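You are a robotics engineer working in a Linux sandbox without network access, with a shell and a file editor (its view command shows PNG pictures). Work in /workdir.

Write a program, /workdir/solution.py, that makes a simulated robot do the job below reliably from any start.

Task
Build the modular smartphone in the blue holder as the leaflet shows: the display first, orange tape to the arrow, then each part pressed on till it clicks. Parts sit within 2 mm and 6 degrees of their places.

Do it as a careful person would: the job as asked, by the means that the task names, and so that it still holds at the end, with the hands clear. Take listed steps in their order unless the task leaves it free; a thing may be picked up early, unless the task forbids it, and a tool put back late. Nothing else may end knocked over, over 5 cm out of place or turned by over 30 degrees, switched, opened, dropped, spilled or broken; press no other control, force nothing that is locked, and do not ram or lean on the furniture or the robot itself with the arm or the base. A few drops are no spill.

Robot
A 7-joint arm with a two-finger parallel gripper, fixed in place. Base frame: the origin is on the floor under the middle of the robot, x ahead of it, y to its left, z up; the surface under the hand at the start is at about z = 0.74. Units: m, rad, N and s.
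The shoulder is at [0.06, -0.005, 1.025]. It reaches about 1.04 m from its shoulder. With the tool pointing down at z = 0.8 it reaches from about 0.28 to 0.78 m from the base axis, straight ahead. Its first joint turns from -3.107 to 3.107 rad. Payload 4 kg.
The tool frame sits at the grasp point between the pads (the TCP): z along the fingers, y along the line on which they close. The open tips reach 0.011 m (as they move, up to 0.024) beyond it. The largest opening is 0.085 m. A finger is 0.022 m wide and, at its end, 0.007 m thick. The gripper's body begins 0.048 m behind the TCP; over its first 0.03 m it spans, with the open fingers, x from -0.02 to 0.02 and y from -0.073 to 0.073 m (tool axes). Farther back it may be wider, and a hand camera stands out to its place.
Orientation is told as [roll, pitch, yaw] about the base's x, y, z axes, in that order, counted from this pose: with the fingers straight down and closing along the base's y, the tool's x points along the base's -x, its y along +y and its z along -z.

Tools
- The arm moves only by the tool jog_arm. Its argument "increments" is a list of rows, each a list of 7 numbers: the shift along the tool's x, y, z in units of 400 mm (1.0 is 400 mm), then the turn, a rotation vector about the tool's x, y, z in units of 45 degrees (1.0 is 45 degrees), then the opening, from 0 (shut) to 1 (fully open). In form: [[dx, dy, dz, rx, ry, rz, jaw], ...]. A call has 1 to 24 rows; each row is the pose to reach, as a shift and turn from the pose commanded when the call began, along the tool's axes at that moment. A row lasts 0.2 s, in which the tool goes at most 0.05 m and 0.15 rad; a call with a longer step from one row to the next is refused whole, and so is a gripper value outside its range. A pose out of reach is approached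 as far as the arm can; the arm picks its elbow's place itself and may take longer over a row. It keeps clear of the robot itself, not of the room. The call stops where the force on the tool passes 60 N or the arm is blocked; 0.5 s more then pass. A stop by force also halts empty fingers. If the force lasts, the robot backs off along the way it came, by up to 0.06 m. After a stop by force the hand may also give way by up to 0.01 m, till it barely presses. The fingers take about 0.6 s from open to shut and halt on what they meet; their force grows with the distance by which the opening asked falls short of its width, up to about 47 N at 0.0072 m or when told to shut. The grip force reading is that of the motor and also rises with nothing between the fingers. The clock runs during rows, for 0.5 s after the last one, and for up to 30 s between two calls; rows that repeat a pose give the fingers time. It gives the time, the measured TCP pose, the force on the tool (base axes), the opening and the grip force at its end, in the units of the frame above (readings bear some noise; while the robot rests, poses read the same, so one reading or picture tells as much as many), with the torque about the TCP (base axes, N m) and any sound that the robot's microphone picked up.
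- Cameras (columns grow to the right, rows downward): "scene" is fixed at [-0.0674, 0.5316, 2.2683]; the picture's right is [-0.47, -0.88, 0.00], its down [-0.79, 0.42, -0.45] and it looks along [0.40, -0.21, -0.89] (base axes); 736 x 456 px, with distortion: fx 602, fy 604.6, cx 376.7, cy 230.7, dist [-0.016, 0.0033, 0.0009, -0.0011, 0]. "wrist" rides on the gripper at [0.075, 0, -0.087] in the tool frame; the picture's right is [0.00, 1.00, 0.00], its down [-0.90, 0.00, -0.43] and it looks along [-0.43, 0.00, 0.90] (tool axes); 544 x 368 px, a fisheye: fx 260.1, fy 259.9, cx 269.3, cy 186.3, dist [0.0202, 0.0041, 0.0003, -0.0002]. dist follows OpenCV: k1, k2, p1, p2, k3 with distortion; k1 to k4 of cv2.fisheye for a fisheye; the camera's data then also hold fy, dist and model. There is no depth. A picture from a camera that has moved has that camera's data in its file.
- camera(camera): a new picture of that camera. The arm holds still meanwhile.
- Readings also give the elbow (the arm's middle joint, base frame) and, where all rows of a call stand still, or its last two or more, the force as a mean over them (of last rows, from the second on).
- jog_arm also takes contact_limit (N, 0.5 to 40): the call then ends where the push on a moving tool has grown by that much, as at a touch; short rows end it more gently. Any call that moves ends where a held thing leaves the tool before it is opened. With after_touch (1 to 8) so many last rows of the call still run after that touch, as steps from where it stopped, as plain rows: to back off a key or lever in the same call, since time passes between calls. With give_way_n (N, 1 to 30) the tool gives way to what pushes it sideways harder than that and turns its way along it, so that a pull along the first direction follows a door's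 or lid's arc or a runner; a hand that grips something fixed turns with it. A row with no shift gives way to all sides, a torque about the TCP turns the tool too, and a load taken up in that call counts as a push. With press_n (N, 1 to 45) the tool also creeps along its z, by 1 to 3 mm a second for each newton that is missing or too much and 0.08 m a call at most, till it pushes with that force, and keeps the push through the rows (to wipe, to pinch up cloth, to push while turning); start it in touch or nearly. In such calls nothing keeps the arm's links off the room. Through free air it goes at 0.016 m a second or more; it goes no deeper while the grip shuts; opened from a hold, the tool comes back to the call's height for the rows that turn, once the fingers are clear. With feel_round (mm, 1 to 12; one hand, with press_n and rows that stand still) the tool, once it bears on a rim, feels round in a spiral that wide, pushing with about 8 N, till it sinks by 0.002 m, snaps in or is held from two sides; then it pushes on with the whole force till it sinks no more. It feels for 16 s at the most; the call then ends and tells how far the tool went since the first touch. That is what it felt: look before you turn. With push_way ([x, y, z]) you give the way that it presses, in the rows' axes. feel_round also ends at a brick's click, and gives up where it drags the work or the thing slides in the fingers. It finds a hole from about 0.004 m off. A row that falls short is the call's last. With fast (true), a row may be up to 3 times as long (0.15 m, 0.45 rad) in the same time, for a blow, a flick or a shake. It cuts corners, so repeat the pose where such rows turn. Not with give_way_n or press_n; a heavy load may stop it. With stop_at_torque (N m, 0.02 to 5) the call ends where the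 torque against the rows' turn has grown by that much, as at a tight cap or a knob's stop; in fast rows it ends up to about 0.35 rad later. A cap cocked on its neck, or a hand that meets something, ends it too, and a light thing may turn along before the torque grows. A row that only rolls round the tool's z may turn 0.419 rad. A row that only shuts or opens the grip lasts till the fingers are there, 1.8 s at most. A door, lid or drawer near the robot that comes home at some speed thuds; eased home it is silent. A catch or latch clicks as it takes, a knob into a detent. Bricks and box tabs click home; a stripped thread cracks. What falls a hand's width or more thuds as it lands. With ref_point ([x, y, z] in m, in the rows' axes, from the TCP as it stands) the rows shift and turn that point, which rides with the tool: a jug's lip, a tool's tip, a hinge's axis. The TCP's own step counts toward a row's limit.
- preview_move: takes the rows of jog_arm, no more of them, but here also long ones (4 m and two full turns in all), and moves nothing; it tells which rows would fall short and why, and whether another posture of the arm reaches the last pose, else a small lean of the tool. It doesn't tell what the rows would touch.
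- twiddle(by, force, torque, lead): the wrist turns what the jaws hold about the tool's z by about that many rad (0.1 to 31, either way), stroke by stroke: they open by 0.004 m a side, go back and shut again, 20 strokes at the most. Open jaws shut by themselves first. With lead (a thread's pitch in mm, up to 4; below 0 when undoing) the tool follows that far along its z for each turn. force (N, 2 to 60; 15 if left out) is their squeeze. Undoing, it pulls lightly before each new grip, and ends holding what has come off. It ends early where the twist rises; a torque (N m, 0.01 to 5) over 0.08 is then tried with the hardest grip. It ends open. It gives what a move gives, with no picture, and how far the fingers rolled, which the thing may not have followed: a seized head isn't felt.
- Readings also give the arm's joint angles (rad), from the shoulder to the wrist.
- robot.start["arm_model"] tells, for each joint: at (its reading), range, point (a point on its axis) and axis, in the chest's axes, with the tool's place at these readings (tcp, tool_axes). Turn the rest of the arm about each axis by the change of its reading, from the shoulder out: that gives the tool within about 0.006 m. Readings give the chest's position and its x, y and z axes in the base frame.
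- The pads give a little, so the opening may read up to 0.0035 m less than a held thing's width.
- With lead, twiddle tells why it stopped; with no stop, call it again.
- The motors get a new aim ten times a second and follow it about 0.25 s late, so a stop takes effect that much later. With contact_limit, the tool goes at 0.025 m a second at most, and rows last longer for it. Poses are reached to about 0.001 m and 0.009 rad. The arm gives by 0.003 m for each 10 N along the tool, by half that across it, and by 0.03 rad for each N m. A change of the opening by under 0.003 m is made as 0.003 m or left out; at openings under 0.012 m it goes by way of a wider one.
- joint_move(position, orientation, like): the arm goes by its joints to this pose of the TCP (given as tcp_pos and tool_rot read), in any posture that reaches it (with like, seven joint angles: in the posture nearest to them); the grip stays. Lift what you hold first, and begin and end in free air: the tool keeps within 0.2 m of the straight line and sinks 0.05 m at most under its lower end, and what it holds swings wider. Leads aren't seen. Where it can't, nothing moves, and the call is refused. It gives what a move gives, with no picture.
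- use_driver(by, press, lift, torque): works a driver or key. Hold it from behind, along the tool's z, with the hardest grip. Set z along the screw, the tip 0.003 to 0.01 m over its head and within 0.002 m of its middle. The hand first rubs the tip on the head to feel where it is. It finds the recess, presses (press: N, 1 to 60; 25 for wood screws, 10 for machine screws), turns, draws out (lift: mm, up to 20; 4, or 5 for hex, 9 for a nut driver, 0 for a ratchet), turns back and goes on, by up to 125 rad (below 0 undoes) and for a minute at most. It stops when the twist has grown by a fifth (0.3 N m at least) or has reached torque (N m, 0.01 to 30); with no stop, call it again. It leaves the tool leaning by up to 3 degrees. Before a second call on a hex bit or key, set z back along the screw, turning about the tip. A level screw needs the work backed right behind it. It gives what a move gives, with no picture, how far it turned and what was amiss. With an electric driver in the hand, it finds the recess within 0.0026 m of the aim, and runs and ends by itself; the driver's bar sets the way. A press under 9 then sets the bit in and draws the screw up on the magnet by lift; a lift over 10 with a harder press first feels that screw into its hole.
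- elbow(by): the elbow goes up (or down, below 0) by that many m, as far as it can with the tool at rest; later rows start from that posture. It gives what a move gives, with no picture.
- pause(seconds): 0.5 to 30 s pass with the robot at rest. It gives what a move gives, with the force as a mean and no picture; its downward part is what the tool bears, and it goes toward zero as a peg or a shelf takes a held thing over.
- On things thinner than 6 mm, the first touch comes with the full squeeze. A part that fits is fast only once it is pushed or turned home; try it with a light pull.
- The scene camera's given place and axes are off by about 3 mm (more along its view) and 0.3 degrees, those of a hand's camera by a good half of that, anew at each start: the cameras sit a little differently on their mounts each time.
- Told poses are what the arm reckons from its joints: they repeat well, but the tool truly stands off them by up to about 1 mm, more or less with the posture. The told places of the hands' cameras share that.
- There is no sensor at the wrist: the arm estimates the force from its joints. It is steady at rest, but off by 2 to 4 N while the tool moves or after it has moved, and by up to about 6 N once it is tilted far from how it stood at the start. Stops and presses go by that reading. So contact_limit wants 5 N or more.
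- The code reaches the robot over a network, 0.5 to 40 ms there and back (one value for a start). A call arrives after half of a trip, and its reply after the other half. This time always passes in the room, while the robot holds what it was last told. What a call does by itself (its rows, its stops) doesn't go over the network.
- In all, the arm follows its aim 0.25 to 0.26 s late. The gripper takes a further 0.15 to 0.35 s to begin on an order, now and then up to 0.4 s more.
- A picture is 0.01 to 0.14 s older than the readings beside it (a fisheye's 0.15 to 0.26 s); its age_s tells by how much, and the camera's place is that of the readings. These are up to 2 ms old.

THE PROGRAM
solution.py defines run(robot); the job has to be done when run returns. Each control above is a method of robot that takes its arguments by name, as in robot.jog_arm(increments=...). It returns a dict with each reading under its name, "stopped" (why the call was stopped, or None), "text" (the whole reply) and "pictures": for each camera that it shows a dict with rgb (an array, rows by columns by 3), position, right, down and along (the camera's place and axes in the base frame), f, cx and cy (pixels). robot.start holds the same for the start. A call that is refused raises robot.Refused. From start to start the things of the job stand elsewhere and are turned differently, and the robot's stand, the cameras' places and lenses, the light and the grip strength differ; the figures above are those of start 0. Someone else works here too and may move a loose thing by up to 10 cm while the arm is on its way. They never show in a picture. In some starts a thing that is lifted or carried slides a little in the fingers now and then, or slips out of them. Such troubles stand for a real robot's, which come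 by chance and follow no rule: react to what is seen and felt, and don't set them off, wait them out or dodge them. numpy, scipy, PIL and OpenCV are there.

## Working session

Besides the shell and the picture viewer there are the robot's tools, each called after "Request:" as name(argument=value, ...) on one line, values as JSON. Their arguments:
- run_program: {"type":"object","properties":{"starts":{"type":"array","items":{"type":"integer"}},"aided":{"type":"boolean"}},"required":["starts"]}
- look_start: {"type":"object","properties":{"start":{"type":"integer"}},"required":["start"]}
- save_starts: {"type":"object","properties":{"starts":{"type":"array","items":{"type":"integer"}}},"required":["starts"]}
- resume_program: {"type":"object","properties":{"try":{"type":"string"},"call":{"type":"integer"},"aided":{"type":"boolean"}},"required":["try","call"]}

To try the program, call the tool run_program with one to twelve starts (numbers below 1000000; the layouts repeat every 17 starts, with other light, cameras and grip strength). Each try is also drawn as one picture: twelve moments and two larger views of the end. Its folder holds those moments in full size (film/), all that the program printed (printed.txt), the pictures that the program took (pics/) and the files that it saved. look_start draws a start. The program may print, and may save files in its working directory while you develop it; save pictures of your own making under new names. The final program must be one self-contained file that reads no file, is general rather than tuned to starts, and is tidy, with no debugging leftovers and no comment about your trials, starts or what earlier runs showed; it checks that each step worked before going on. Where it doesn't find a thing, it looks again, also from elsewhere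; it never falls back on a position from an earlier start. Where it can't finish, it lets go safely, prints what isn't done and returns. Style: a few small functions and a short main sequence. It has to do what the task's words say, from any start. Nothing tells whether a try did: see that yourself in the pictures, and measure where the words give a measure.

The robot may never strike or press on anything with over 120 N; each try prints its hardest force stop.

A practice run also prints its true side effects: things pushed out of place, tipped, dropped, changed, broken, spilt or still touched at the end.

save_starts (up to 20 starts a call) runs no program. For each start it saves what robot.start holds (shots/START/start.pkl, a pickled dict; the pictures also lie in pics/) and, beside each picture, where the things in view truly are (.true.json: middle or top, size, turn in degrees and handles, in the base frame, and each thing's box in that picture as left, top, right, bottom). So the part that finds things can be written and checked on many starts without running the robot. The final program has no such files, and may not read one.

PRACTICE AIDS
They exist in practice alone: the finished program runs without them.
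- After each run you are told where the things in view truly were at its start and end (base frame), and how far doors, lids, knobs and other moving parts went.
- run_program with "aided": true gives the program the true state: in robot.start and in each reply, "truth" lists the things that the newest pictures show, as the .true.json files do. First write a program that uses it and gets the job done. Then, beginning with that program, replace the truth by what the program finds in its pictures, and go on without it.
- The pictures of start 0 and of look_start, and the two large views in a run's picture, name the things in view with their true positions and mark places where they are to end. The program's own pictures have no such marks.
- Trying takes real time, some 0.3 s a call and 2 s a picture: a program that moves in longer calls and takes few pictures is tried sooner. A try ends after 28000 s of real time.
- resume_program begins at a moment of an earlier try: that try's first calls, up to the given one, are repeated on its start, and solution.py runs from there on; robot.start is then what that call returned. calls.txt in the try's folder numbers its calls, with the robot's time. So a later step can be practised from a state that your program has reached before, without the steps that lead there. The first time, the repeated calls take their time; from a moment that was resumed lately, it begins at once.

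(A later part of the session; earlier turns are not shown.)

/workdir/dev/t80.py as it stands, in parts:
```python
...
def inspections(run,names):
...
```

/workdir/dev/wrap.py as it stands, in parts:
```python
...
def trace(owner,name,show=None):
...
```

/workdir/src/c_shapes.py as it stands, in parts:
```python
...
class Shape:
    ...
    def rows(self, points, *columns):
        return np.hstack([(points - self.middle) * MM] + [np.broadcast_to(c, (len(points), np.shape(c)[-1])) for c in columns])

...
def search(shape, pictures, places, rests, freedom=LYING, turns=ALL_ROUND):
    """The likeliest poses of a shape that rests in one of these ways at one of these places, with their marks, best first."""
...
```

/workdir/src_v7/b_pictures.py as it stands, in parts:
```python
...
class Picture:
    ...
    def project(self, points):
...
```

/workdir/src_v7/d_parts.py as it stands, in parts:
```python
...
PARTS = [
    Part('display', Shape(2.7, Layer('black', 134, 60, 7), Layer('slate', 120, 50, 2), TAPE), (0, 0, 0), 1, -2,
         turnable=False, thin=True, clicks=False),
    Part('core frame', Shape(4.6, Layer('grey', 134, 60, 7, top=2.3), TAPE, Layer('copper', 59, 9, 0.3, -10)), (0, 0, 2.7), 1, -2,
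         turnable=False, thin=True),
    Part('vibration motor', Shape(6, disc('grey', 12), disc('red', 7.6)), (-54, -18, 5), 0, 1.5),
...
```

```bash
cd /workdir && grep -l "crash" runs/*/trace.txt; grep -h "crash" runs/*/trace.txt | cut -c1-220; echo; grep "was blocked" runs/0[3-6]*/trace.txt | grep -v 061_start131 | cut -c1-250 | tail -30; echo; cat runs/0[3-6]*/trace.txt | grep -o " \(snap\|pop\|crash\|thud\|click\|crack\)[a-z, ]* \[" | sort | uniq -c
```

```text
runs/061_start126/trace.txt
     #464 install/press_home/press t=570 stopped in row 2: the arm was blocked; the commanded pose is now the measured one crash [614.  206.  823.4] [2.4, 2.8, 11.8]

runs/038_start51/trace.txt:     #1732 install/press_home/press t=1989 stopped in row 2: the arm was blocked; the commanded pose is now the measured one  [702.2 138.5 802.5] [-2.2, 1.4, 4.0]
runs/038_start51/trace.txt:     #1796 install/press_home/press t=2055 stopped in row 2: the arm was blocked; the commanded pose is now the measured one  [702.7 138.9 802.7] [-1.0, 2.4, 2.5]
runs/038_start51/trace.txt:     #1855 install/press_home/press t=2120 stopped in row 2: the arm was blocked; the commanded pose is now the measured one  [702.4 138.5 802.7] [-2.7, 2.3, 3.8]
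runs/038_start53/trace.txt:     #987 install/press_home/press t=1220 stopped in row 2: the arm was blocked; the commanded pose is now the measured one  [702.8 -10.7 802.9] [-1.5, -0.6, 3.7]
runs/038_start53/trace.txt:     #1052 install/press_home/press t=1290 stopped in row 2: the arm was blocked; the commanded pose is now the measured one  [702.8 -10.7 802.8] [0.4, -0.2, 2.5]
runs/038_start53/trace.txt:     #1114 install/press_home/press t=1358 stopped in row 2: the arm was blocked; the commanded pose is now the measured one  [702.5 -10.4 803.2] [-1.4, -0.2, 3.8]
runs/038_start53/trace.txt:     #1185 install/press_home/press t=1432 stopped in row 2: the arm was blocked; the commanded pose is now the measured one  [702.6 -10.6 802.9] [-0.9, -1.2, 3.5]
runs/038_start53/trace.txt:     #1248 install/press_home/press t=1500 stopped in row 2: the arm was blocked; the commanded pose is now the measured one  [703.3 -10.3 802.8] [-2.0, -1.9, 4.5]
runs/038_start53/trace.txt:     #1305 install/press_home/press t=1564 stopped in row 2: the arm was blocked; the commanded pose is now the measured one  [702.6 -10.4 802.9] [-2.1, -1.2, 3.7]
runs/038_start53/trace.txt:     #1367 install/press_home/press t=1634 stopped in row 2: the arm was blocked; the commanded pose is now the measured one  [702.9 -10.6 802.9] [-0.2, -0.8, 5.1]
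runs/038_start53/trace.txt:     #1427 install/press_home/press t=1703 stopped in row 2: the arm was blocked; the commanded pose is now the measured one  [702.6 -10.4 803.1] [-1.8, -1.5, 3.3]
runs/038_start53/trace.txt:     #1491 install/press_home/press t=1773 stopped in row 2: the arm was blocked; the commanded pose is now the measured one  [702.9  -9.8 802.9] [-1.3, -1.1, 4.2]
runs/038_start53/trace.txt:     #1558 install/press_home/press t=1844 stopped in row 2: the arm was blocked; the commanded pose is now the measured one  [702.6 -10.1 802.9] [-0.1, -0.8, 4.9]
runs/038_start53/trace.txt:     #1629 install/press_home/press t=1925 stopped in row 2: the arm was blocked; the commanded pose is now the measured one  [702.5 -10.7 802.9] [0.3, -1.0, 4.5]
runs/038_start53/trace.txt:     #1697 install/press_home/press t=1998 stopped in row 2: the arm was blocked; the commanded pose is now the measured one  [702.7 -10.6 803. ] [0.4, -0.3, 2.9]
runs/038_start53/trace.txt:     #1754 install/press_home/press t=2062 stopped in row 2: the arm was blocked; the commanded pose is now the measured one  [702.8 -10.5 803. ] [-0.2, -0.4, 3.3]
runs/038_start53/trace.txt:     #1809 install/press_home/press t=2125 stopped in row 2: the arm was blocked; the commanded pose is now the measured one  [702.7 -10.7 803. ] [-0.8, 0.5, 1.8]
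runs/038_start53/trace.txt:     #1869 install/press_home/press t=2192 stopped in row 2: the arm was blocked; the commanded pose is now the measured one  [703.2 -10.2 803. ] [-1.1, -0.1, 1.6]
runs/051_start72/trace.txt:     #503 install/inspect t=805 stopped in row 2: the arm was blocked (hand on something outside); the commanded pose is now the measured one  [634.9 154.1 821. ] [-0.2, 2.5, -0.4]
runs/051_start72/trace.txt:     #505 install/inspect t=808 stopped in row 2: the arm was blocked (hand on something outside); the commanded pose is now the measured one  [638.2 151.4 821.4] [-1.4, 3.5, -0.1]
runs/052_start74/trace.txt:     #357 put_in/press_home/press t=475 stopped in row 2: the arm was blocked; the commanded pose is now the measured one snap [685.  245.3 785. ] [-1.3, -0.5, 4.5]
runs/054_start80/trace.txt:     #397 install/put_in/press t=483 stopped in row 2: the arm was blocked (hand on something outside); the commanded pose is now the measured one  [680.1 249.5 786.4] [-4.2, -2.9, 6.2]
runs/061_start126/trace.txt:     #464 install/press_home/press t=570 stopped in row 2: the arm was blocked; the commanded pose is now the measured one crash [614.  206.  823.4] [2.4, 2.8, 11.8]
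runs/061_start128/trace.txt:     #459 install/press_home/press t=566 stopped in row 2: the arm was blocked; the commanded pose is now the measured one  [703.4 148.2 791.7] [-3.3, 0.0, 9.8]
runs/061_start128/trace.txt:     #511 install/put_in/press t=616 stopped in row 2: the arm was blocked (hand on something outside); the commanded pose is now the measured one  [705.1 148.4 786.2] [-2.4, 2.0, 3.8]
runs/061_start128/trace.txt:     #550 install/press_home/press t=655 stopped in row 2: the arm was blocked; the commanded pose is now the measured one  [701.3 148.4 791.1] [-2.9, -0.5, 5.2]
runs/061_start128/trace.txt:     #600 install/put_in/press t=704 stopped in row 2: the arm was blocked (hand on something outside); the commanded pose is now the measured one  [702.8 148.8 785.9] [-3.0, 0.0, 2.8]
runs/061_start133/trace.txt:     #476 install/press_home/press t=585 stopped in row 2: the arm was blocked; the commanded pose is now the measured one  [651.2 249.9 791.1] [-2.7, 0.0, 2.5]
runs/061_start133/trace.txt:     #518 install/put_in/press t=631 stopped in row 2: the arm was blocked (hand on something outside); the commanded pose is now the measured one  [653.2 249.5 786.1] [-2.9, -1.0, 2.8]
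runs/061_start133/trace.txt:     #555 install/press_home/press t=670 stopped in row 2: the arm was blocked; the commanded pose is now the measured one  [652.  250.3 791.3] [-1.0, 0.9, 1.1]

      1  crash [
     19  pop [
    865  snap [
```

```bash
cd /workdir && for s in 133 128; do echo "#### $s"; awk '/== speaker/,0' runs/061_start$s/trace.txt | grep -v "press F5 \|press F4 \|press F6 \|rival_mark\|carry True" | cut -c1-170 | head -105; done
```

```text
#### 133
== speaker #289 t=357
   inspect #289 at [540.  95. 752.] -> 0.93 [539.2  92.2 755. ] y-18.5 t0 err [0.2 0.2 0. ] y89.5 (tilt 0)
   FLIPPING
   plan [533, 74, 775]@[57, 252] -> [507, 203, 768]@[-33, 338] w16 ASIDE roll 0 bite 5.7
   take True e [-0.1 -0.   1.6] w 16.0 F 50
   inspect #330 at [525. 196. 748.] -> 0.71 [524.7 195.5 748.1] y-57.9 t90 err [0.7 0.5 0.1] y-5.9 (tilt 90)
   plan [531, 193, 765]@[0, 158] -> [525, 249, 763]@[57, 163] w16 ASIDE roll 0 bite 15.8
   take True e [ 0.3 -0.2 -0. ] w 16.0 F 42
    unwind #367
   inspect #367 at [535. 246. 748.] -> 0.14 [534.8 245.2 740.8] y-107.4 t0 
   inspect #378 at [536. 247. 744.] -> 0.00 
   inspect #387 at [536. 156. 743.] -> 0.86 [535.5 156.  743. ] y-114.0 t0 
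   plan [537, 155, 766]@[0, 156] -> [653, 250, 787]@[0, 180] w16 
   take True e [0.3 0.3 0.4] w 16.0 F 68
    press F47 -> -1.3 | [-0. -0.3 -0.8]28 [0.1 -0.2 -0.9]32 [-0. -0.2 -1.3]35 [-0. -0.1 -1. ]0
   inspect #440 at [651. 250. 764.] -> 0.68 [651.3 249.2 764.1] y89.8 t0 err [0.3 0.2 0.1] y89.8 (tilt 180)
   FLIPPED [180]
   believed tilt 0 true [180]
     #476 install/press_home/press t=585 stopped in row 2: the arm was blocked; the commanded pose is now the measured one  [651.2 249.9 791.1] [-2.7, 0.0, 2.5]
    press F50 -> 0.3 | [0.2 0.1 0.1]38 [0.2 0.1 -0. ]43 [0.1 0.1 -0. ]45 [0.1 0.9 0.3]2
   inspect #477 at [651. 249. 764.] -> 0.68 [651.4 249.4 764.1] y90.7 t0 err [0.4 0.4 0.1] y-89.3 (tilt 180)
   believed tilt 0 true [180]
   plan [653, 249, 787]@[0, 181] -> [653, 250, 787]@[0, 180] w16 
   take True e [-0.2 -0.  -0.3] w 16.0 F 68
     #518 install/put_in/press t=631 stopped in row 2: the arm was blocked (hand on something outside); the commanded pose is now the measured one  [653.2 249.5 786.1] [-
    press F47 -> -0.1 | [0.3 0.2 -0.4]42 [0.3 0.2 -0.4]44 [0.3 0.2 -0.5]44 [0.3 0.4 -0.1]2
   inspect #520 at [651. 250. 764.] -> 0.71 [651.3 249.1 764.2] y90.4 t0 err [0.3 1.1 0.2] y-89.6 (tilt 180)
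   believed tilt 0 true [180]
     #555 install/press_home/press t=670 stopped in row 2: the arm was blocked; the commanded pose is now the measured one  [652.  250.3 791.3] [-1.0, 0.9, 1.1]
    press F50 -> 0.5 | [-0.1 0.2 -0.2]40 [-0.1 0.1 -0.2]42 [-0.1 0.1 -0.2]44 [0.9 1.2 0.5]1
   inspect #556 at [651. 249. 764.] -> 0.72 [651.1 249.1 764.1] y89.6 t0 err [0.1 0.1 0.1] y89.6 (tilt 180)
   believed tilt 0 true [180]
   plan [632, 249, 784]@[57, 180] -> [507, 203, 768]@[-33, 338] w16 ASIDE roll 0 bite 5.7
   take True e [0.8 0.2 1.2] w 16.0 F 48
   inspect #594 at [525. 196. 748.] -> 0.69 [526.  196.  747.9] y-111.9 t90 err [-0.   1.  -0.1] y89.1 (tilt 90)
   believed tilt 90 true [90]
   plan [532, 193, 765]@[0, 158] -> [481, 156, 763]@[57, 247] w16 ASIDE roll 0 bite 15.8
   take True e [-0.2 -0.   0.6] w 16.0 F 51
    unwind #644
   inspect #644 at [485. 166. 748.] -> 0.84 [485.5 166.2 743.3] y-22.5 t0 err [0.5 1.2 0.3] y-89.5 (tilt 0)
   believed tilt 0 true [0]
   plan [487, 165, 766]@[0, 158] -> [653, 250, 787]@[0, 180] w16 
   take True e [-0.2  0.2 -1.3] w 16.0 F 48
    press F12 -> 3.2 | [0.4 0.1 3.2]10 [0.2 0.1 3.2]12 [0.3 0.2 3.2]14 [0.2 0.1 3.4]1
   inspect #694 at [651. 250. 764.] -> 0.76 [651.3 250.  765.7] y-89.8 t0 err [ 0.3  1.  -0.3] y0.2 (tilt 0)
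   believed tilt 0 true [0]
     #721 install/press_home/press t=874  snap [651.1 248.8 791.1] [-0.3, 0.5, 22.2]
    press F50 -> 0.3 | [0.3 0.1 1.2]18 [0. -0.3 0.3]22 [0. -0.3 0.3]22 [0. -0.2 0.6]1
== module bracket #724 t=878
   inspect #724 at [ 658. -110.  751.] -> 0.80 [ 656.8 -110.4  754.6] y71.8 t0 err [-0.2  0.6  0.6] y-0.2 (tilt 0)
   FLIPPING
   plan [651, -127, 776]@[57, 252] -> [508, 202, 766]@[-33, 338] w54 ASIDE roll 0 bite 2.0
     #753 install/take t=920 stopped in row 2: the held thing left the tool; the commanded pose is now the measured one  [ 651.4 -127.2  775.2] [-0.8, -0.8, -4.6]
   take False e [-0.   0.2 -0.7] w 45.2 F 0
   inspect #755 at [ 657. -110.  758.] -> 0.69 [ 665.3 -111.9  755.1] y71.4 t5 err [ 0.3  0.1 -0.9] y0.4 (tilt 6)
   plan [629, -100, 776]@[57, 161] -> [501, 205, 799]@[-47, 338] w18 ASIDE roll 0 bite 5.9
   take True e [ 0.1 -0.4  0.5] w 18.0 F 53
    unwind #793
   inspect #793 at [525. 196. 766.] -> 0.67 [505.3 201.  738.4] y71.2 t0 err [-0.7  1.  -3.6] y0.2 (tilt 180)
   FLIPPED [180]
   believed tilt 0 true [180]
   plan [505, 201, 761]@[0, 161] -> [635, 250, 788]@[0, 180] w18 
     #814 install/take t=1012 stopped in row 23: the force on the tool changed by as much as was asked; the commanded pose now lies on the row's line, as far along as the
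     #827 install/take t=1023 stopped in row 2: the held thing left the tool; the commanded pose is now the measured one  [504.7 201.  765.3] [-0.5, 2.7, 1.0]
   take False e [-0.6  0.7  4.9] w 9.2 F 0
   inspect #829 at [505. 201. 738.] -> 0.79 [505.3 197.1 738.2] y-109.2 t0 err [-0.7  0.1 -3.8] y-0.2 (tilt 180)
   believed tilt 0 true [180]
   plan [515, 194, 762]@[10, 161] -> [646, 250, 790]@[10, 180] w18 
     #853 install/take t=1053 stopped in row 2: the force on the tool passed its limit at 60 N (the readings are from after the stop); the commanded pose is now the measu
   take False e [-0.5  0.1  4.9] w 9.2 F 0
   inspect #855 at [505. 197. 738.] -> 0.78 [507.5 203.8 738.1] y74.1 t0 
   believed tilt 0 true []
   plan [497, 207, 762]@[15, 344] -> [646, 250, 790]@[15, 180] w18 
     #879 install/take t=1088 stopped in row 1: the held thing left the tool; the commanded pose is now the measured one  [498.3 205.9 767.2] [-1.9, 0.2, -1.9]
   take False e [ 1.2 -0.2  5. ] w 10.4 F 0
   inspect #881 at [508. 204. 738.] -> 0.80 [506.8 199.5 738.6] y73.3 t0 
   believed tilt 0 true []
   plan [517, 196, 762]@[10, 163] -> [646, 250, 790]@[10, 180] w18 
   take False e [0.2 0.4 4.5] w 9.2 F 0
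   inspect #908 at [507. 200. 739.] -> 0.80 [508.6 204.9 738.4] y75.2 t0 err [-0.4  0.9 -3.6] y0.2 (tilt 180)
   believed tilt 0 true [180]
   plan [509, 205, 760]@[0, 165] -> [635, 250, 788]@[0, 180] w18 
   take False e [ 0.  -0.1  4.9] w 9.5 F 0
   inspect #935 at [509. 205. 738.] -> 0.78 [507.5 201.6 738.6] y-104.0 t0 
   believed tilt 0 true []
   plan [497, 204, 763]@[15, 346] -> [646, 250, 790]@[15, 180] w18 
     #965 install/take t=1195 stopped in row 1: the held thing left the tool; the commanded pose is now the measured one  [496.8 204.1 767.2] [-0.6, 0.3, 0.3]
   take False e [-0.2  0.6  4.6] w 9.5 F 1
   inspect #967 at [507. 202. 739.] -> 0.78 [507.6 197.8 738.6] y-104.2 t0 err [-0.4  0.8 -3.4] y-0.2 (tilt 180)
   believed tilt 0 true [180]
   plan [518, 195, 762]@[10, 166] -> [646, 250, 790]@[10, 180] w18 
   take False e [0.6 0.3 4.7] w 9.2 F 0
   inspect #999 at [508. 198. 739.] -> 0.78 [508.8 203.4 738.3] y-101.5 t0 err [-1.2  0.4 -3.7] y-0.5 (tilt 180)
   believed tilt 0 true [180]
   plan [499, 205, 763]@[20, 348] -> [645, 250, 791]@[20, 180] w18 
     #1025 install/take t=1272 stopped in row 1: the held thing left the tool; the commanded pose is now the measured one  [499.5 205.  767.3] [-1.7, 0.3, 1.2]
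   take False e [0.2 0.3 4.7] w 6.0 F 0
   inspect #1027 at [509. 203. 738.] -> 0.76 [512.3 212.2 738. ] y73.8 t0 
   believed tilt 0 true []
   plan [512, 212, 762]@[15, 164] -> [635, 250, 790]@[15, 180] w18 
     #1041 install/take t=1300 stopped in row 24: the force on the tool changed by as much as was asked; the commanded pose now lies on the row's line, as far along as th
   take False e [-0.4 -1.   3.7] w 26.0 F 0
   inspect #1043 at [512. 212. 738.] -> 0.78 [512.6 212.1 738.8] y74.4 t0 
   believed tilt 0 true []
   plan [519, 210, 763]@[30, 164] -> [641, 250, 790]@[30, 180] w18 
#### 128
== speaker #289 t=358
   inspect #289 at [539. -40. 750.] -> 0.90 [538.5 -41.3 755.1] y97.6 t0 err [-1.5 -0.3  0.1] y0.6 (tilt 0)
   FLIPPING
   plan [541, -61, 775]@[57, 278] -> [558, 106, 768]@[-33, 326] w16 ASIDE roll 0 bite 5.7
   take True e [-0.5 -0.6  0.4] w 16.0 F 50
   inspect #332 at [574.  95. 748.] -> 0.63 [574.3  94.8 748.1] y81.7 t89 err [-0.7 -0.2  0.1] y24.7 (tilt 90)
   plan [580, 91, 764]@[0, 144] -> [518, 77, 763]@[57, 236] w16 ASIDE roll 0 bite 16.0
   take True e [-0.  -0.1 -0.5] w 16.0 F 49
    unwind #370
   inspect #370 at [524.  85. 748.] -> 0.88 [521.6  81.2 743.1] y39.0 t0 err [-1.4  0.2  0.1] y0.0 (tilt 180)
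   FLIPPED [180]
   believed tilt 0 true [180]
   plan [523, 82, 766]@[0, 219] -> [702, 149, 786]@[0, 180] w16 
   take True e [ 0.2 -0.1  0.1] w 16.0 F 50
    press F47 -> -1.1 | [-0.1 0.3 -0.9]15 [-0.3 0.3 -0.9]19 [-0.2 0.2 -1.1]23 [-0.2 0.2 -0.7]1
   inspect #428 at [700. 149. 763.] -> 0.81 [699.4 148.1 764.2] y-91.1 t0 err [-1.6  0.1  0.2] y88.9 (tilt 180)
   believed tilt 0 true [180]
     #459 install/press_home/press t=566 stopped in row 2: the arm was blocked; the commanded pose is now the measured one  [703.4 148.2 791.7] [-3.3, 0.0, 9.8]
    press F50 -> 1.1 | [2.3 -0.3 0.3]34 [2.2 -0.3 0.3]37 [2.3 -0.2 0.3]39 [2.5 -0.4 1.1]9
   inspect #460 at [699. 148. 764.] -> 0.79 [698.8 148.7 765.1] y93.2 t0 err [-1.2 -0.3  0.1] y-87.8 (tilt 175)
   believed tilt 0 true [175]
   plan [703, 149, 788]@[0, 183] -> [704, 149, 786]@[0, 180] w16 
   take True e [-0.2 -0.4 -0.3] w 16.0 F 50
     #511 install/put_in/press t=616 stopped in row 2: the arm was blocked (hand on something outside); the commanded pose is now the measured one  [705.1 148.4 786.2] [-
    press F47 -> 0.2 | [0.1 -0.1 -0.6]40 [0. -0.1 -0.7]42 [0. -0.1 -0.7]45 [0.4 -0.2 0.2]3
   inspect #513 at [700. 149. 763.] -> 0.80 [699.7 148.1 764.2] y-90.1 t0 err [-1.3  0.1  0.2] y89.9 (tilt 180)
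   believed tilt 0 true [180]
     #550 install/press_home/press t=655 stopped in row 2: the arm was blocked; the commanded pose is now the measured one  [701.3 148.4 791.1] [-2.9, -0.5, 5.2]
    press F50 -> 0.4 | [-0.4 0.4 -0.2]36 [-0.3 0.4 -0.2]39 [-0.2 0.4 -0.1]41 [0.4 -0.2 0.4]5
   inspect #551 at [700. 148. 764.] -> 0.70 [699.9 148.3 764.1] y-2.1 t0 err [-1.1 -0.7  0.1] y-2.1 (tilt 180)
   believed tilt 0 true [180]
   plan [702, 148, 787]@[0, 178] -> [702, 149, 786]@[0, 180] w16 
   take True e [-0.4  0.4 -0.2] w 16.0 F 50
     #600 install/put_in/press t=704 stopped in row 2: the arm was blocked (hand on something outside); the commanded pose is now the measured one  [702.8 148.8 785.9] [-
    press F47 -> -0.3 | [-0.  0.2 -0.7]40 [0.2 0.2 -0.7]42 [0.2 0.2 -0.7]44 [0.4 0.2 -0.3]2
   inspect #602 at [700. 149. 763.] -> 0.83 [699.9 148.4 764.2] y-89.8 t0 err [-1.1 -0.6  0.2] y-89.8 (tilt 180)
   believed tilt 0 true [180]
     #622 install/press_home/press t=729 stopped in row 2: the force on the tool passed its limit at 70 N (the readings are from after the stop); the commanded pose is no
   inspect #623 at [700. 148. 764.] -> 0.66 [702.1 130.4 765.8] y-107.4 t13 err [-0.9  0.4 -0.2] y-0.4 (tilt 169)
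   believed tilt 13 true [169]
   plan [701, 131, 792]@[0, 72] -> [571, 90, 769]@[12, 236] w16 ASIDE roll -3 bite 2.8
   take False e [-0.3  0.1  1.4] w 8.2 F 1
   inspect #645 at [702. 130. 766.] -> 0.68 [702.5 130.9 765.3] y-100.2 t0 err [-0.5 -0.1  0.3] y-1.2 (tilt 173)
   believed tilt 0 true [173]
   plan [704, 131, 788]@[0, 170] -> [702, 149, 786]@[0, 180] w16 
   take True e [ 0.  -0.2  0.3] w 16.0 F 49
    press F47 -> -1.1 | [0.7 -0.1 0.2]35 [0.5 0.1 -1. ]37 [0.5 0.1 -1.1]39 [0.7 0.2 -0.6]0
   inspect #694 at [700. 149. 763.] -> 0.68 [699.7 148.3 764. ] y-2.8 t0 err [-1.3 -0.7 -0. ] y87.2 (tilt 180)
   believed tilt 0 true [180]
   plan [702, 148, 787]@[0, 177] -> [702, 149, 786]@[0, 180] w16 
   take True e [ 0.1 -0.   0.6] w 16.0 F 50
    press F47 -> -1.4 | [-0.1 -0.1 -0.3]32 [0. -0.1 -0.3]35 [0.2 -0.2 -1.4]37 [0.5 0. -0.9]0
   inspect #733 at [700. 149. 763.] -> 0.78 [700.1 148.3 764.2] y87.9 t0 err [-0.9 -0.7  0.2] y-1.1 (tilt 180)
   believed tilt 0 true [180]
    press F50 -> -0.2 | [-0.7 0. -0.1]42 [-0.6 0. -0.1]40 [-0.6 0. -0.2]50 [0.6 0.6 -0.3]-1
   inspect #767 at [700. 148. 764.] -> 0.40 [735.1 125.3 750.8] y-81.7 t80 err [-20.9 -43.7   7.8] y13.3 (tilt 0)
   inspect #776 at [755. 169. 745.] -> 0.81 [754.9 168.7 743.4] y175.1 t0 err [-1.1 -0.3  0.4] y-89.9 (tilt 0)
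   believed tilt 0 true [0]
   plan [755, 169, 767]@[5, 175] -> [700, 149, 787]@[5, 180] w16 
   take False e [-0.2 -0.2  3.8] w 8.8 F 0
   inspect #800 at [755. 169. 743.] -> 0.81 [754.8 168.1 743.2] y84.2 t0 err [-1.2  0.1  0.2] y0.2 (tilt 0)
   believed tilt 0 true [0]
   plan [755, 168, 767]@[5, 174] -> [700, 149, 787]@[5, 180] w16 
   take False e [0.3 1.  4.4] w 8.5 F 0
   inspect #820 at [755. 168. 743.] -> 0.82 [755.  168.2 743.4] y174.4 t0 err [-1.   0.2  0.4] y-89.6 (tilt 0)
   believed tilt 0 true [0]
   plan [755, 172, 770]@[29, 264] -> [576, 98, 769]@[29, 236] w16 ASIDE roll 0 bite 4.0
   take True e [ 0.1 -0.3 -1.3] w 16.0 F 50
   inspect #859 at [574.  95. 743.] -> 0.80 [573.8  94.3 743.1] y-35.0 t0 err [-1.2  0.3  0.1] y89.0 (tilt 0)
   believed tilt 0 true [0]
   plan [575, 93, 766]@[0, 145] -> [702, 149, 786]@[0, 180] w16 
   take True e [-0.1 -0.  -0. ] w 16.0 F 49
     #902 install/put_in/press t=1081  snap [702.9 148.3 786.6] [-1.6, 0.2, 13.2]
    press F47 -> -0.1 | [0.5 -0.2 1.2]9 [0.1 -0.3 -0.1]13 [0.1 -0.3 -0.1]13 [-0.1 -0.2 -0. ]0
== module bracket #906 t=1087
   inspect #906 at [ 733. -174.  751.] -> 0.67 [ 730.9 -174.7  754.1] y97.1 t0 err [-1.1  0.3  0.1] y0.1 (tilt 0)
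   FLIPPING
   plan [729, -158, 775]@[57, 97] -> [559, 105, 766]@[-33, 326] w54 ASIDE roll 0 bite 2.0
   take True e [0.3 0.1 0. ] w 53.0 F 44
   inspect #945 at [574.  95. 749.] -> 0.30 [573.4  95.7 748.9] y116.6 t90 err [-3.6  1.7 -0.1] y-29.4 (tilt 90)
   inspect #956 at [655. 162. 782.] -> 0.35 [671.1 136.1 761.3] y-0.2 t0 err [94.1 42.1 12.3] y33.8 (tilt 90)
   inspect #965 at [661. 146. 791.] -> 0.47 [673. 116. 766.] y-6.4 t15 err [96. 22. 17.] y27.6 (tilt 90)
   inspect #974 at [640. 195. 774.] -> 0.44 [639.3 222.5 760.5] y-178.9 t21 err [ 62.3 128.5  11.5] y35.1 (tilt 90)
   inspect #983 at [665.  53. 790.] -> 0.41 [680.   84.7 783.7] y179.8 t0 err [103.   -9.3  34.7] y33.8 (tilt 90)
   inspect #992 at [651.  46. 775.] -> 0.35 [686.9  60.6 759.2] y-90.2 t0 err [109.9 -33.4  10.2] y-56.2 (tilt 90)
   inspect #1001 at [673. 116. 766.] -> 0.53 [671.3 101.4 761.5] y-0.1 t0 err [94.3  7.4 12.5] y33.9 (tilt 90)
   plan [671, 101, 784]@[0, 270] -> [684, 149, 788]@[0, 180] w18 
   take False e [-3.2 -0.1  1.3] w 9.9 F 3
   inspect #1031 at [671. 101. 761.] -> 0.53 [672.6 102.4 763.1] y179.9 t0 err [95.6  8.4 14.1] y33.9 (tilt 90)
   plan [673, 102, 785]@[0, 270] -> [684, 149, 788]@[0, 180] w18 
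   take False e [-0.2  0.   1.6] w 9.5 F 0
   inspect #1052 at [673. 102. 763.] -> 0.49 [678.2 107.6 780.1] y0.1 t35 err [101.2  13.6  31.1] y34.1 (tilt 90)
   inspect #1061 at [678. 108. 780.] -> 0.57 [676.2  97.8 775.3] y179.7 t44 err [99.2  3.8 26.3] y33.7 (tilt 90)
   plan [675, 93, 791]@[0, 171] -> [570, 89, 766]@[26, 236] w53 ASIDE roll -18 bite 3.5
   take False e [ 0.  -0.1 -0.3] w 43.9 F 0
   inspect #1094 at [676.  98. 775.] -> 0.55 [671.8 105.7 762.4] y179.9 t0 err [94.8 11.7 13.4] y33.9 (tilt 90)
   FLIPPED [90]
   believed tilt 0 true [90]
   plan [672, 106, 784]@[0, 270] -> [684, 149, 788]@[0, 180] w18 
   take False e [ 1.2 -0.8  1.7] w 9.5 F 0
   inspect #1116 at [672. 106. 762.] -> 0.51 [670.8 106.  761.3] y1.9 t4 err [93.8 12.  12.3] y35.9 (tilt 90)
   believed tilt 4 true [90]
   plan [670, 117, 783]@[10, 272] -> [695, 149, 788]@[10, 180] w18 
   take False e [-2.9 -0.2  3.1] w 9.9 F 3
   inspect #1139 at [671. 106. 761.] -> 0.54 [671.  103.9 759.9] y-0.5 t0 err [94.   9.9 10.9] y33.5 (tilt 90)
```

```bash
cd /workdir && cat > dev/t81.py <<'E'
import glob,re,collections,numpy as np
drops=collections.defaultdict(list); H=collections.defaultdict(list)
for f in sorted(glob.glob('/workdir/runs/0[3-6]*/trace.txt')):
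    run=f.split('/')[-2]
    for blk in open(f).read().split('== ')[1:]:
        if '#' not in blk: continue
        name=blk[:blk.index('#')].strip(); L=blk.split('\n')
        for i,l in enumerate(L):
            if 'carry False' in l:
                ins=[]
                for q in L[i+1:]:
                    if ' plan ' in q: break
                    if ' inspect ' in q and ' t' in q: ins.append(q)
                if ins:
                    m=re.search(r'\(tilt (\d+)\)',ins[-1]); b=re.search(r' t(\d+)',ins[-1])
                    drops[name].append(m[1] if m else '?'+b[1])
            if 'carry True' in l and i+3<len(L) and run[:3]>='046':
                m=re.search(r'press F5 -> (\S+)',L[i+1])
                if m: H[name].append((float(m[1]),any('snap' in q for q in L[i+1:i+4]),run))
for k,v in drops.items(): print(k,len(v),' '.join(v))
for k in ('speaker','radio shield','processor shield','SIM holder'):
    print(k,'snapped',sorted(h for h,s,r in H[k] if s)); print('   not',sorted((h,r[:3]+r[9:]) for h,s,r in H[k] if not s))
E
python3 dev/t81.py
```

```text
speaker 7 0 180 25 0 0 0 0
logic board 17 0 0 2 4 0 25 1 1 2 7 2 28 0 10 ?0 ?2 ?10
battery 15 13 3 0 6 33 11 33 7 10 8 7 29 0 ?0 ?0
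display 27 1 12 13 14 0 16 14 14 3 4 0 4 3 3 1 10 1 4 2 1 16 1 3 9 18 19 0
core frame 31 0 4 3 17 11 10 10 0 0 0 0 3 0 19 12 12 11 10 2 1 2 15 3 1 10 0 ?0 ?2 3 ?0 ?0
module bracket 14 2 2 29 0 3 2 30 0 0 0 0 0 0 ?0
charging coil 9 41 13 29 10 41 5 41 5 25
back shell 8 20 12 11 13 1 28 1 18
camera bezel 7 ?0 0 0 4 ?31 ?0 ?0
vibration motor 7 0 0 90 180 0 90 ?0
charging port 6 20 8 0 0 11 0
SIM holder 5 0 0 0 ?180 180
radio shield 5 90 0 90 0 6
processor shield 6 0 0 0 0 0 ?0
earpiece 4 180 29 0 ?180
zoom camera 5 180 180 0 0 ?0
wide camera 2 0 0
first lens ring 4 0 0 ?180 ?0
second lens ring 2 0 0
speaker snapped [0.8, 1.2, 1.3, 1.3, 1.3, 1.4, 1.4, 1.4, 1.4, 1.5, 1.5, 1.6, 1.6, 1.6, 1.6, 1.6, 1.7, 1.7, 1.7, 1.8, 1.8, 1.8, 1.9, 1.9, 1.9, 1.9, 1.9, 1.9, 2.0, 2.0, 2.1, 2.2, 2.3, 2.4]
   not [(-3.0, '061126'), (-2.2, '061126'), (-2.0, '061126'), (-1.9, '061126'), (-1.4, '061131'), (-1.3, '061126'), (-1.1, '061126'), (-1.1, '061126'), (-0.8, '061128'), (-0.6, '061131'), (-0.4, '061126'), (-0.3, '061133'), (-0.1, '061128'), (-0.1, '061131'), (0.1, '061131'), (0.2, '061131'), (0.2, '061131'), (0.3, '061131'), (0.3, '061131'), (0.3, '061131'), (0.4, '061131'), (0.4, '061131'), (0.4, '061131'), (0.5, '061128'), (0.5, '061131'), (0.5, '061131'), (0.5, '061131'), (0.5, '061131'), (0.5, '061131'), (0.6, '061126'), (0.6, '061131'), (0.7, '061133'), (1.1, '061128'), (1.4, '061128'), (1.4, '061131'), (3.3, '061133')]
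radio shield snapped [0.7, 0.8, 0.9, 0.9, 0.9, 0.9, 0.9, 1.0, 1.0, 1.0, 1.1, 1.2, 1.2, 1.2, 1.2, 1.2, 1.2, 1.3, 1.4, 1.4, 1.4, 1.4, 1.4, 1.5, 1.5, 1.5, 1.7, 1.7, 1.7]
   not []
processor shield snapped [0.5, 0.5, 0.6, 0.6, 0.6, 0.7, 0.7, 0.8, 0.8, 0.8, 0.9, 0.9, 1.0, 1.0, 1.1, 1.1, 1.1, 1.1, 1.2, 1.2, 1.2, 1.2, 1.3, 1.3, 1.3, 1.4, 1.5, 1.6, 2.6]
   not [(-0.4, '060133'), (-0.3, '060133'), (-0.2, '060133'), (0.1, '060133'), (0.2, '060133'), (0.3, '060133')]
SIM holder snapped [0.5, 0.8, 0.8, 0.9, 0.9, 1.0, 1.0, 1.1, 1.1, 1.1, 1.2, 1.2, 1.2, 1.2, 1.2, 1.3, 1.3, 1.4, 1.4, 1.4, 1.4, 1.5, 1.5, 1.6, 1.8]
   not []
```

```bash
cd /workdir && export OMP_NUM_THREADS=1; cat > dev/t82.py <<'E'
exec(open('/workdir/dev/t80.py').read().split("if __name__")[0])
SH={p.name:p.shape for p in PARTS}; rows=[]
for run,ns in (('061_start126',(271,304,344)),('061_start131',(268,311,355)),('061_start133',(289,387,644)),('061_start128',(289,370,859))):
    row=[]
    for part,n,mark,pose,t,P in inspections('/workdir/runs/'+run,['speaker']):
        if n in ns:
            for p in P:
                u,v=p.project(pose.centre); im=cv2.getRectSubPix(p.rgb,(50,50),(float(u),float(v)))
                row.append(cv2.resize((im*2.4).clip(0,255).astype(np.uint8),None,fx=3.5,fy=3.5,interpolation=cv2.INTER_CUBIC))
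    rows.append(np.hstack(row))
cv2.imwrite('/workdir/dev/v1.png',np.vstack(rows)[...,::-1])
E
python3 dev/t82.py
```

```text
(no output)
```

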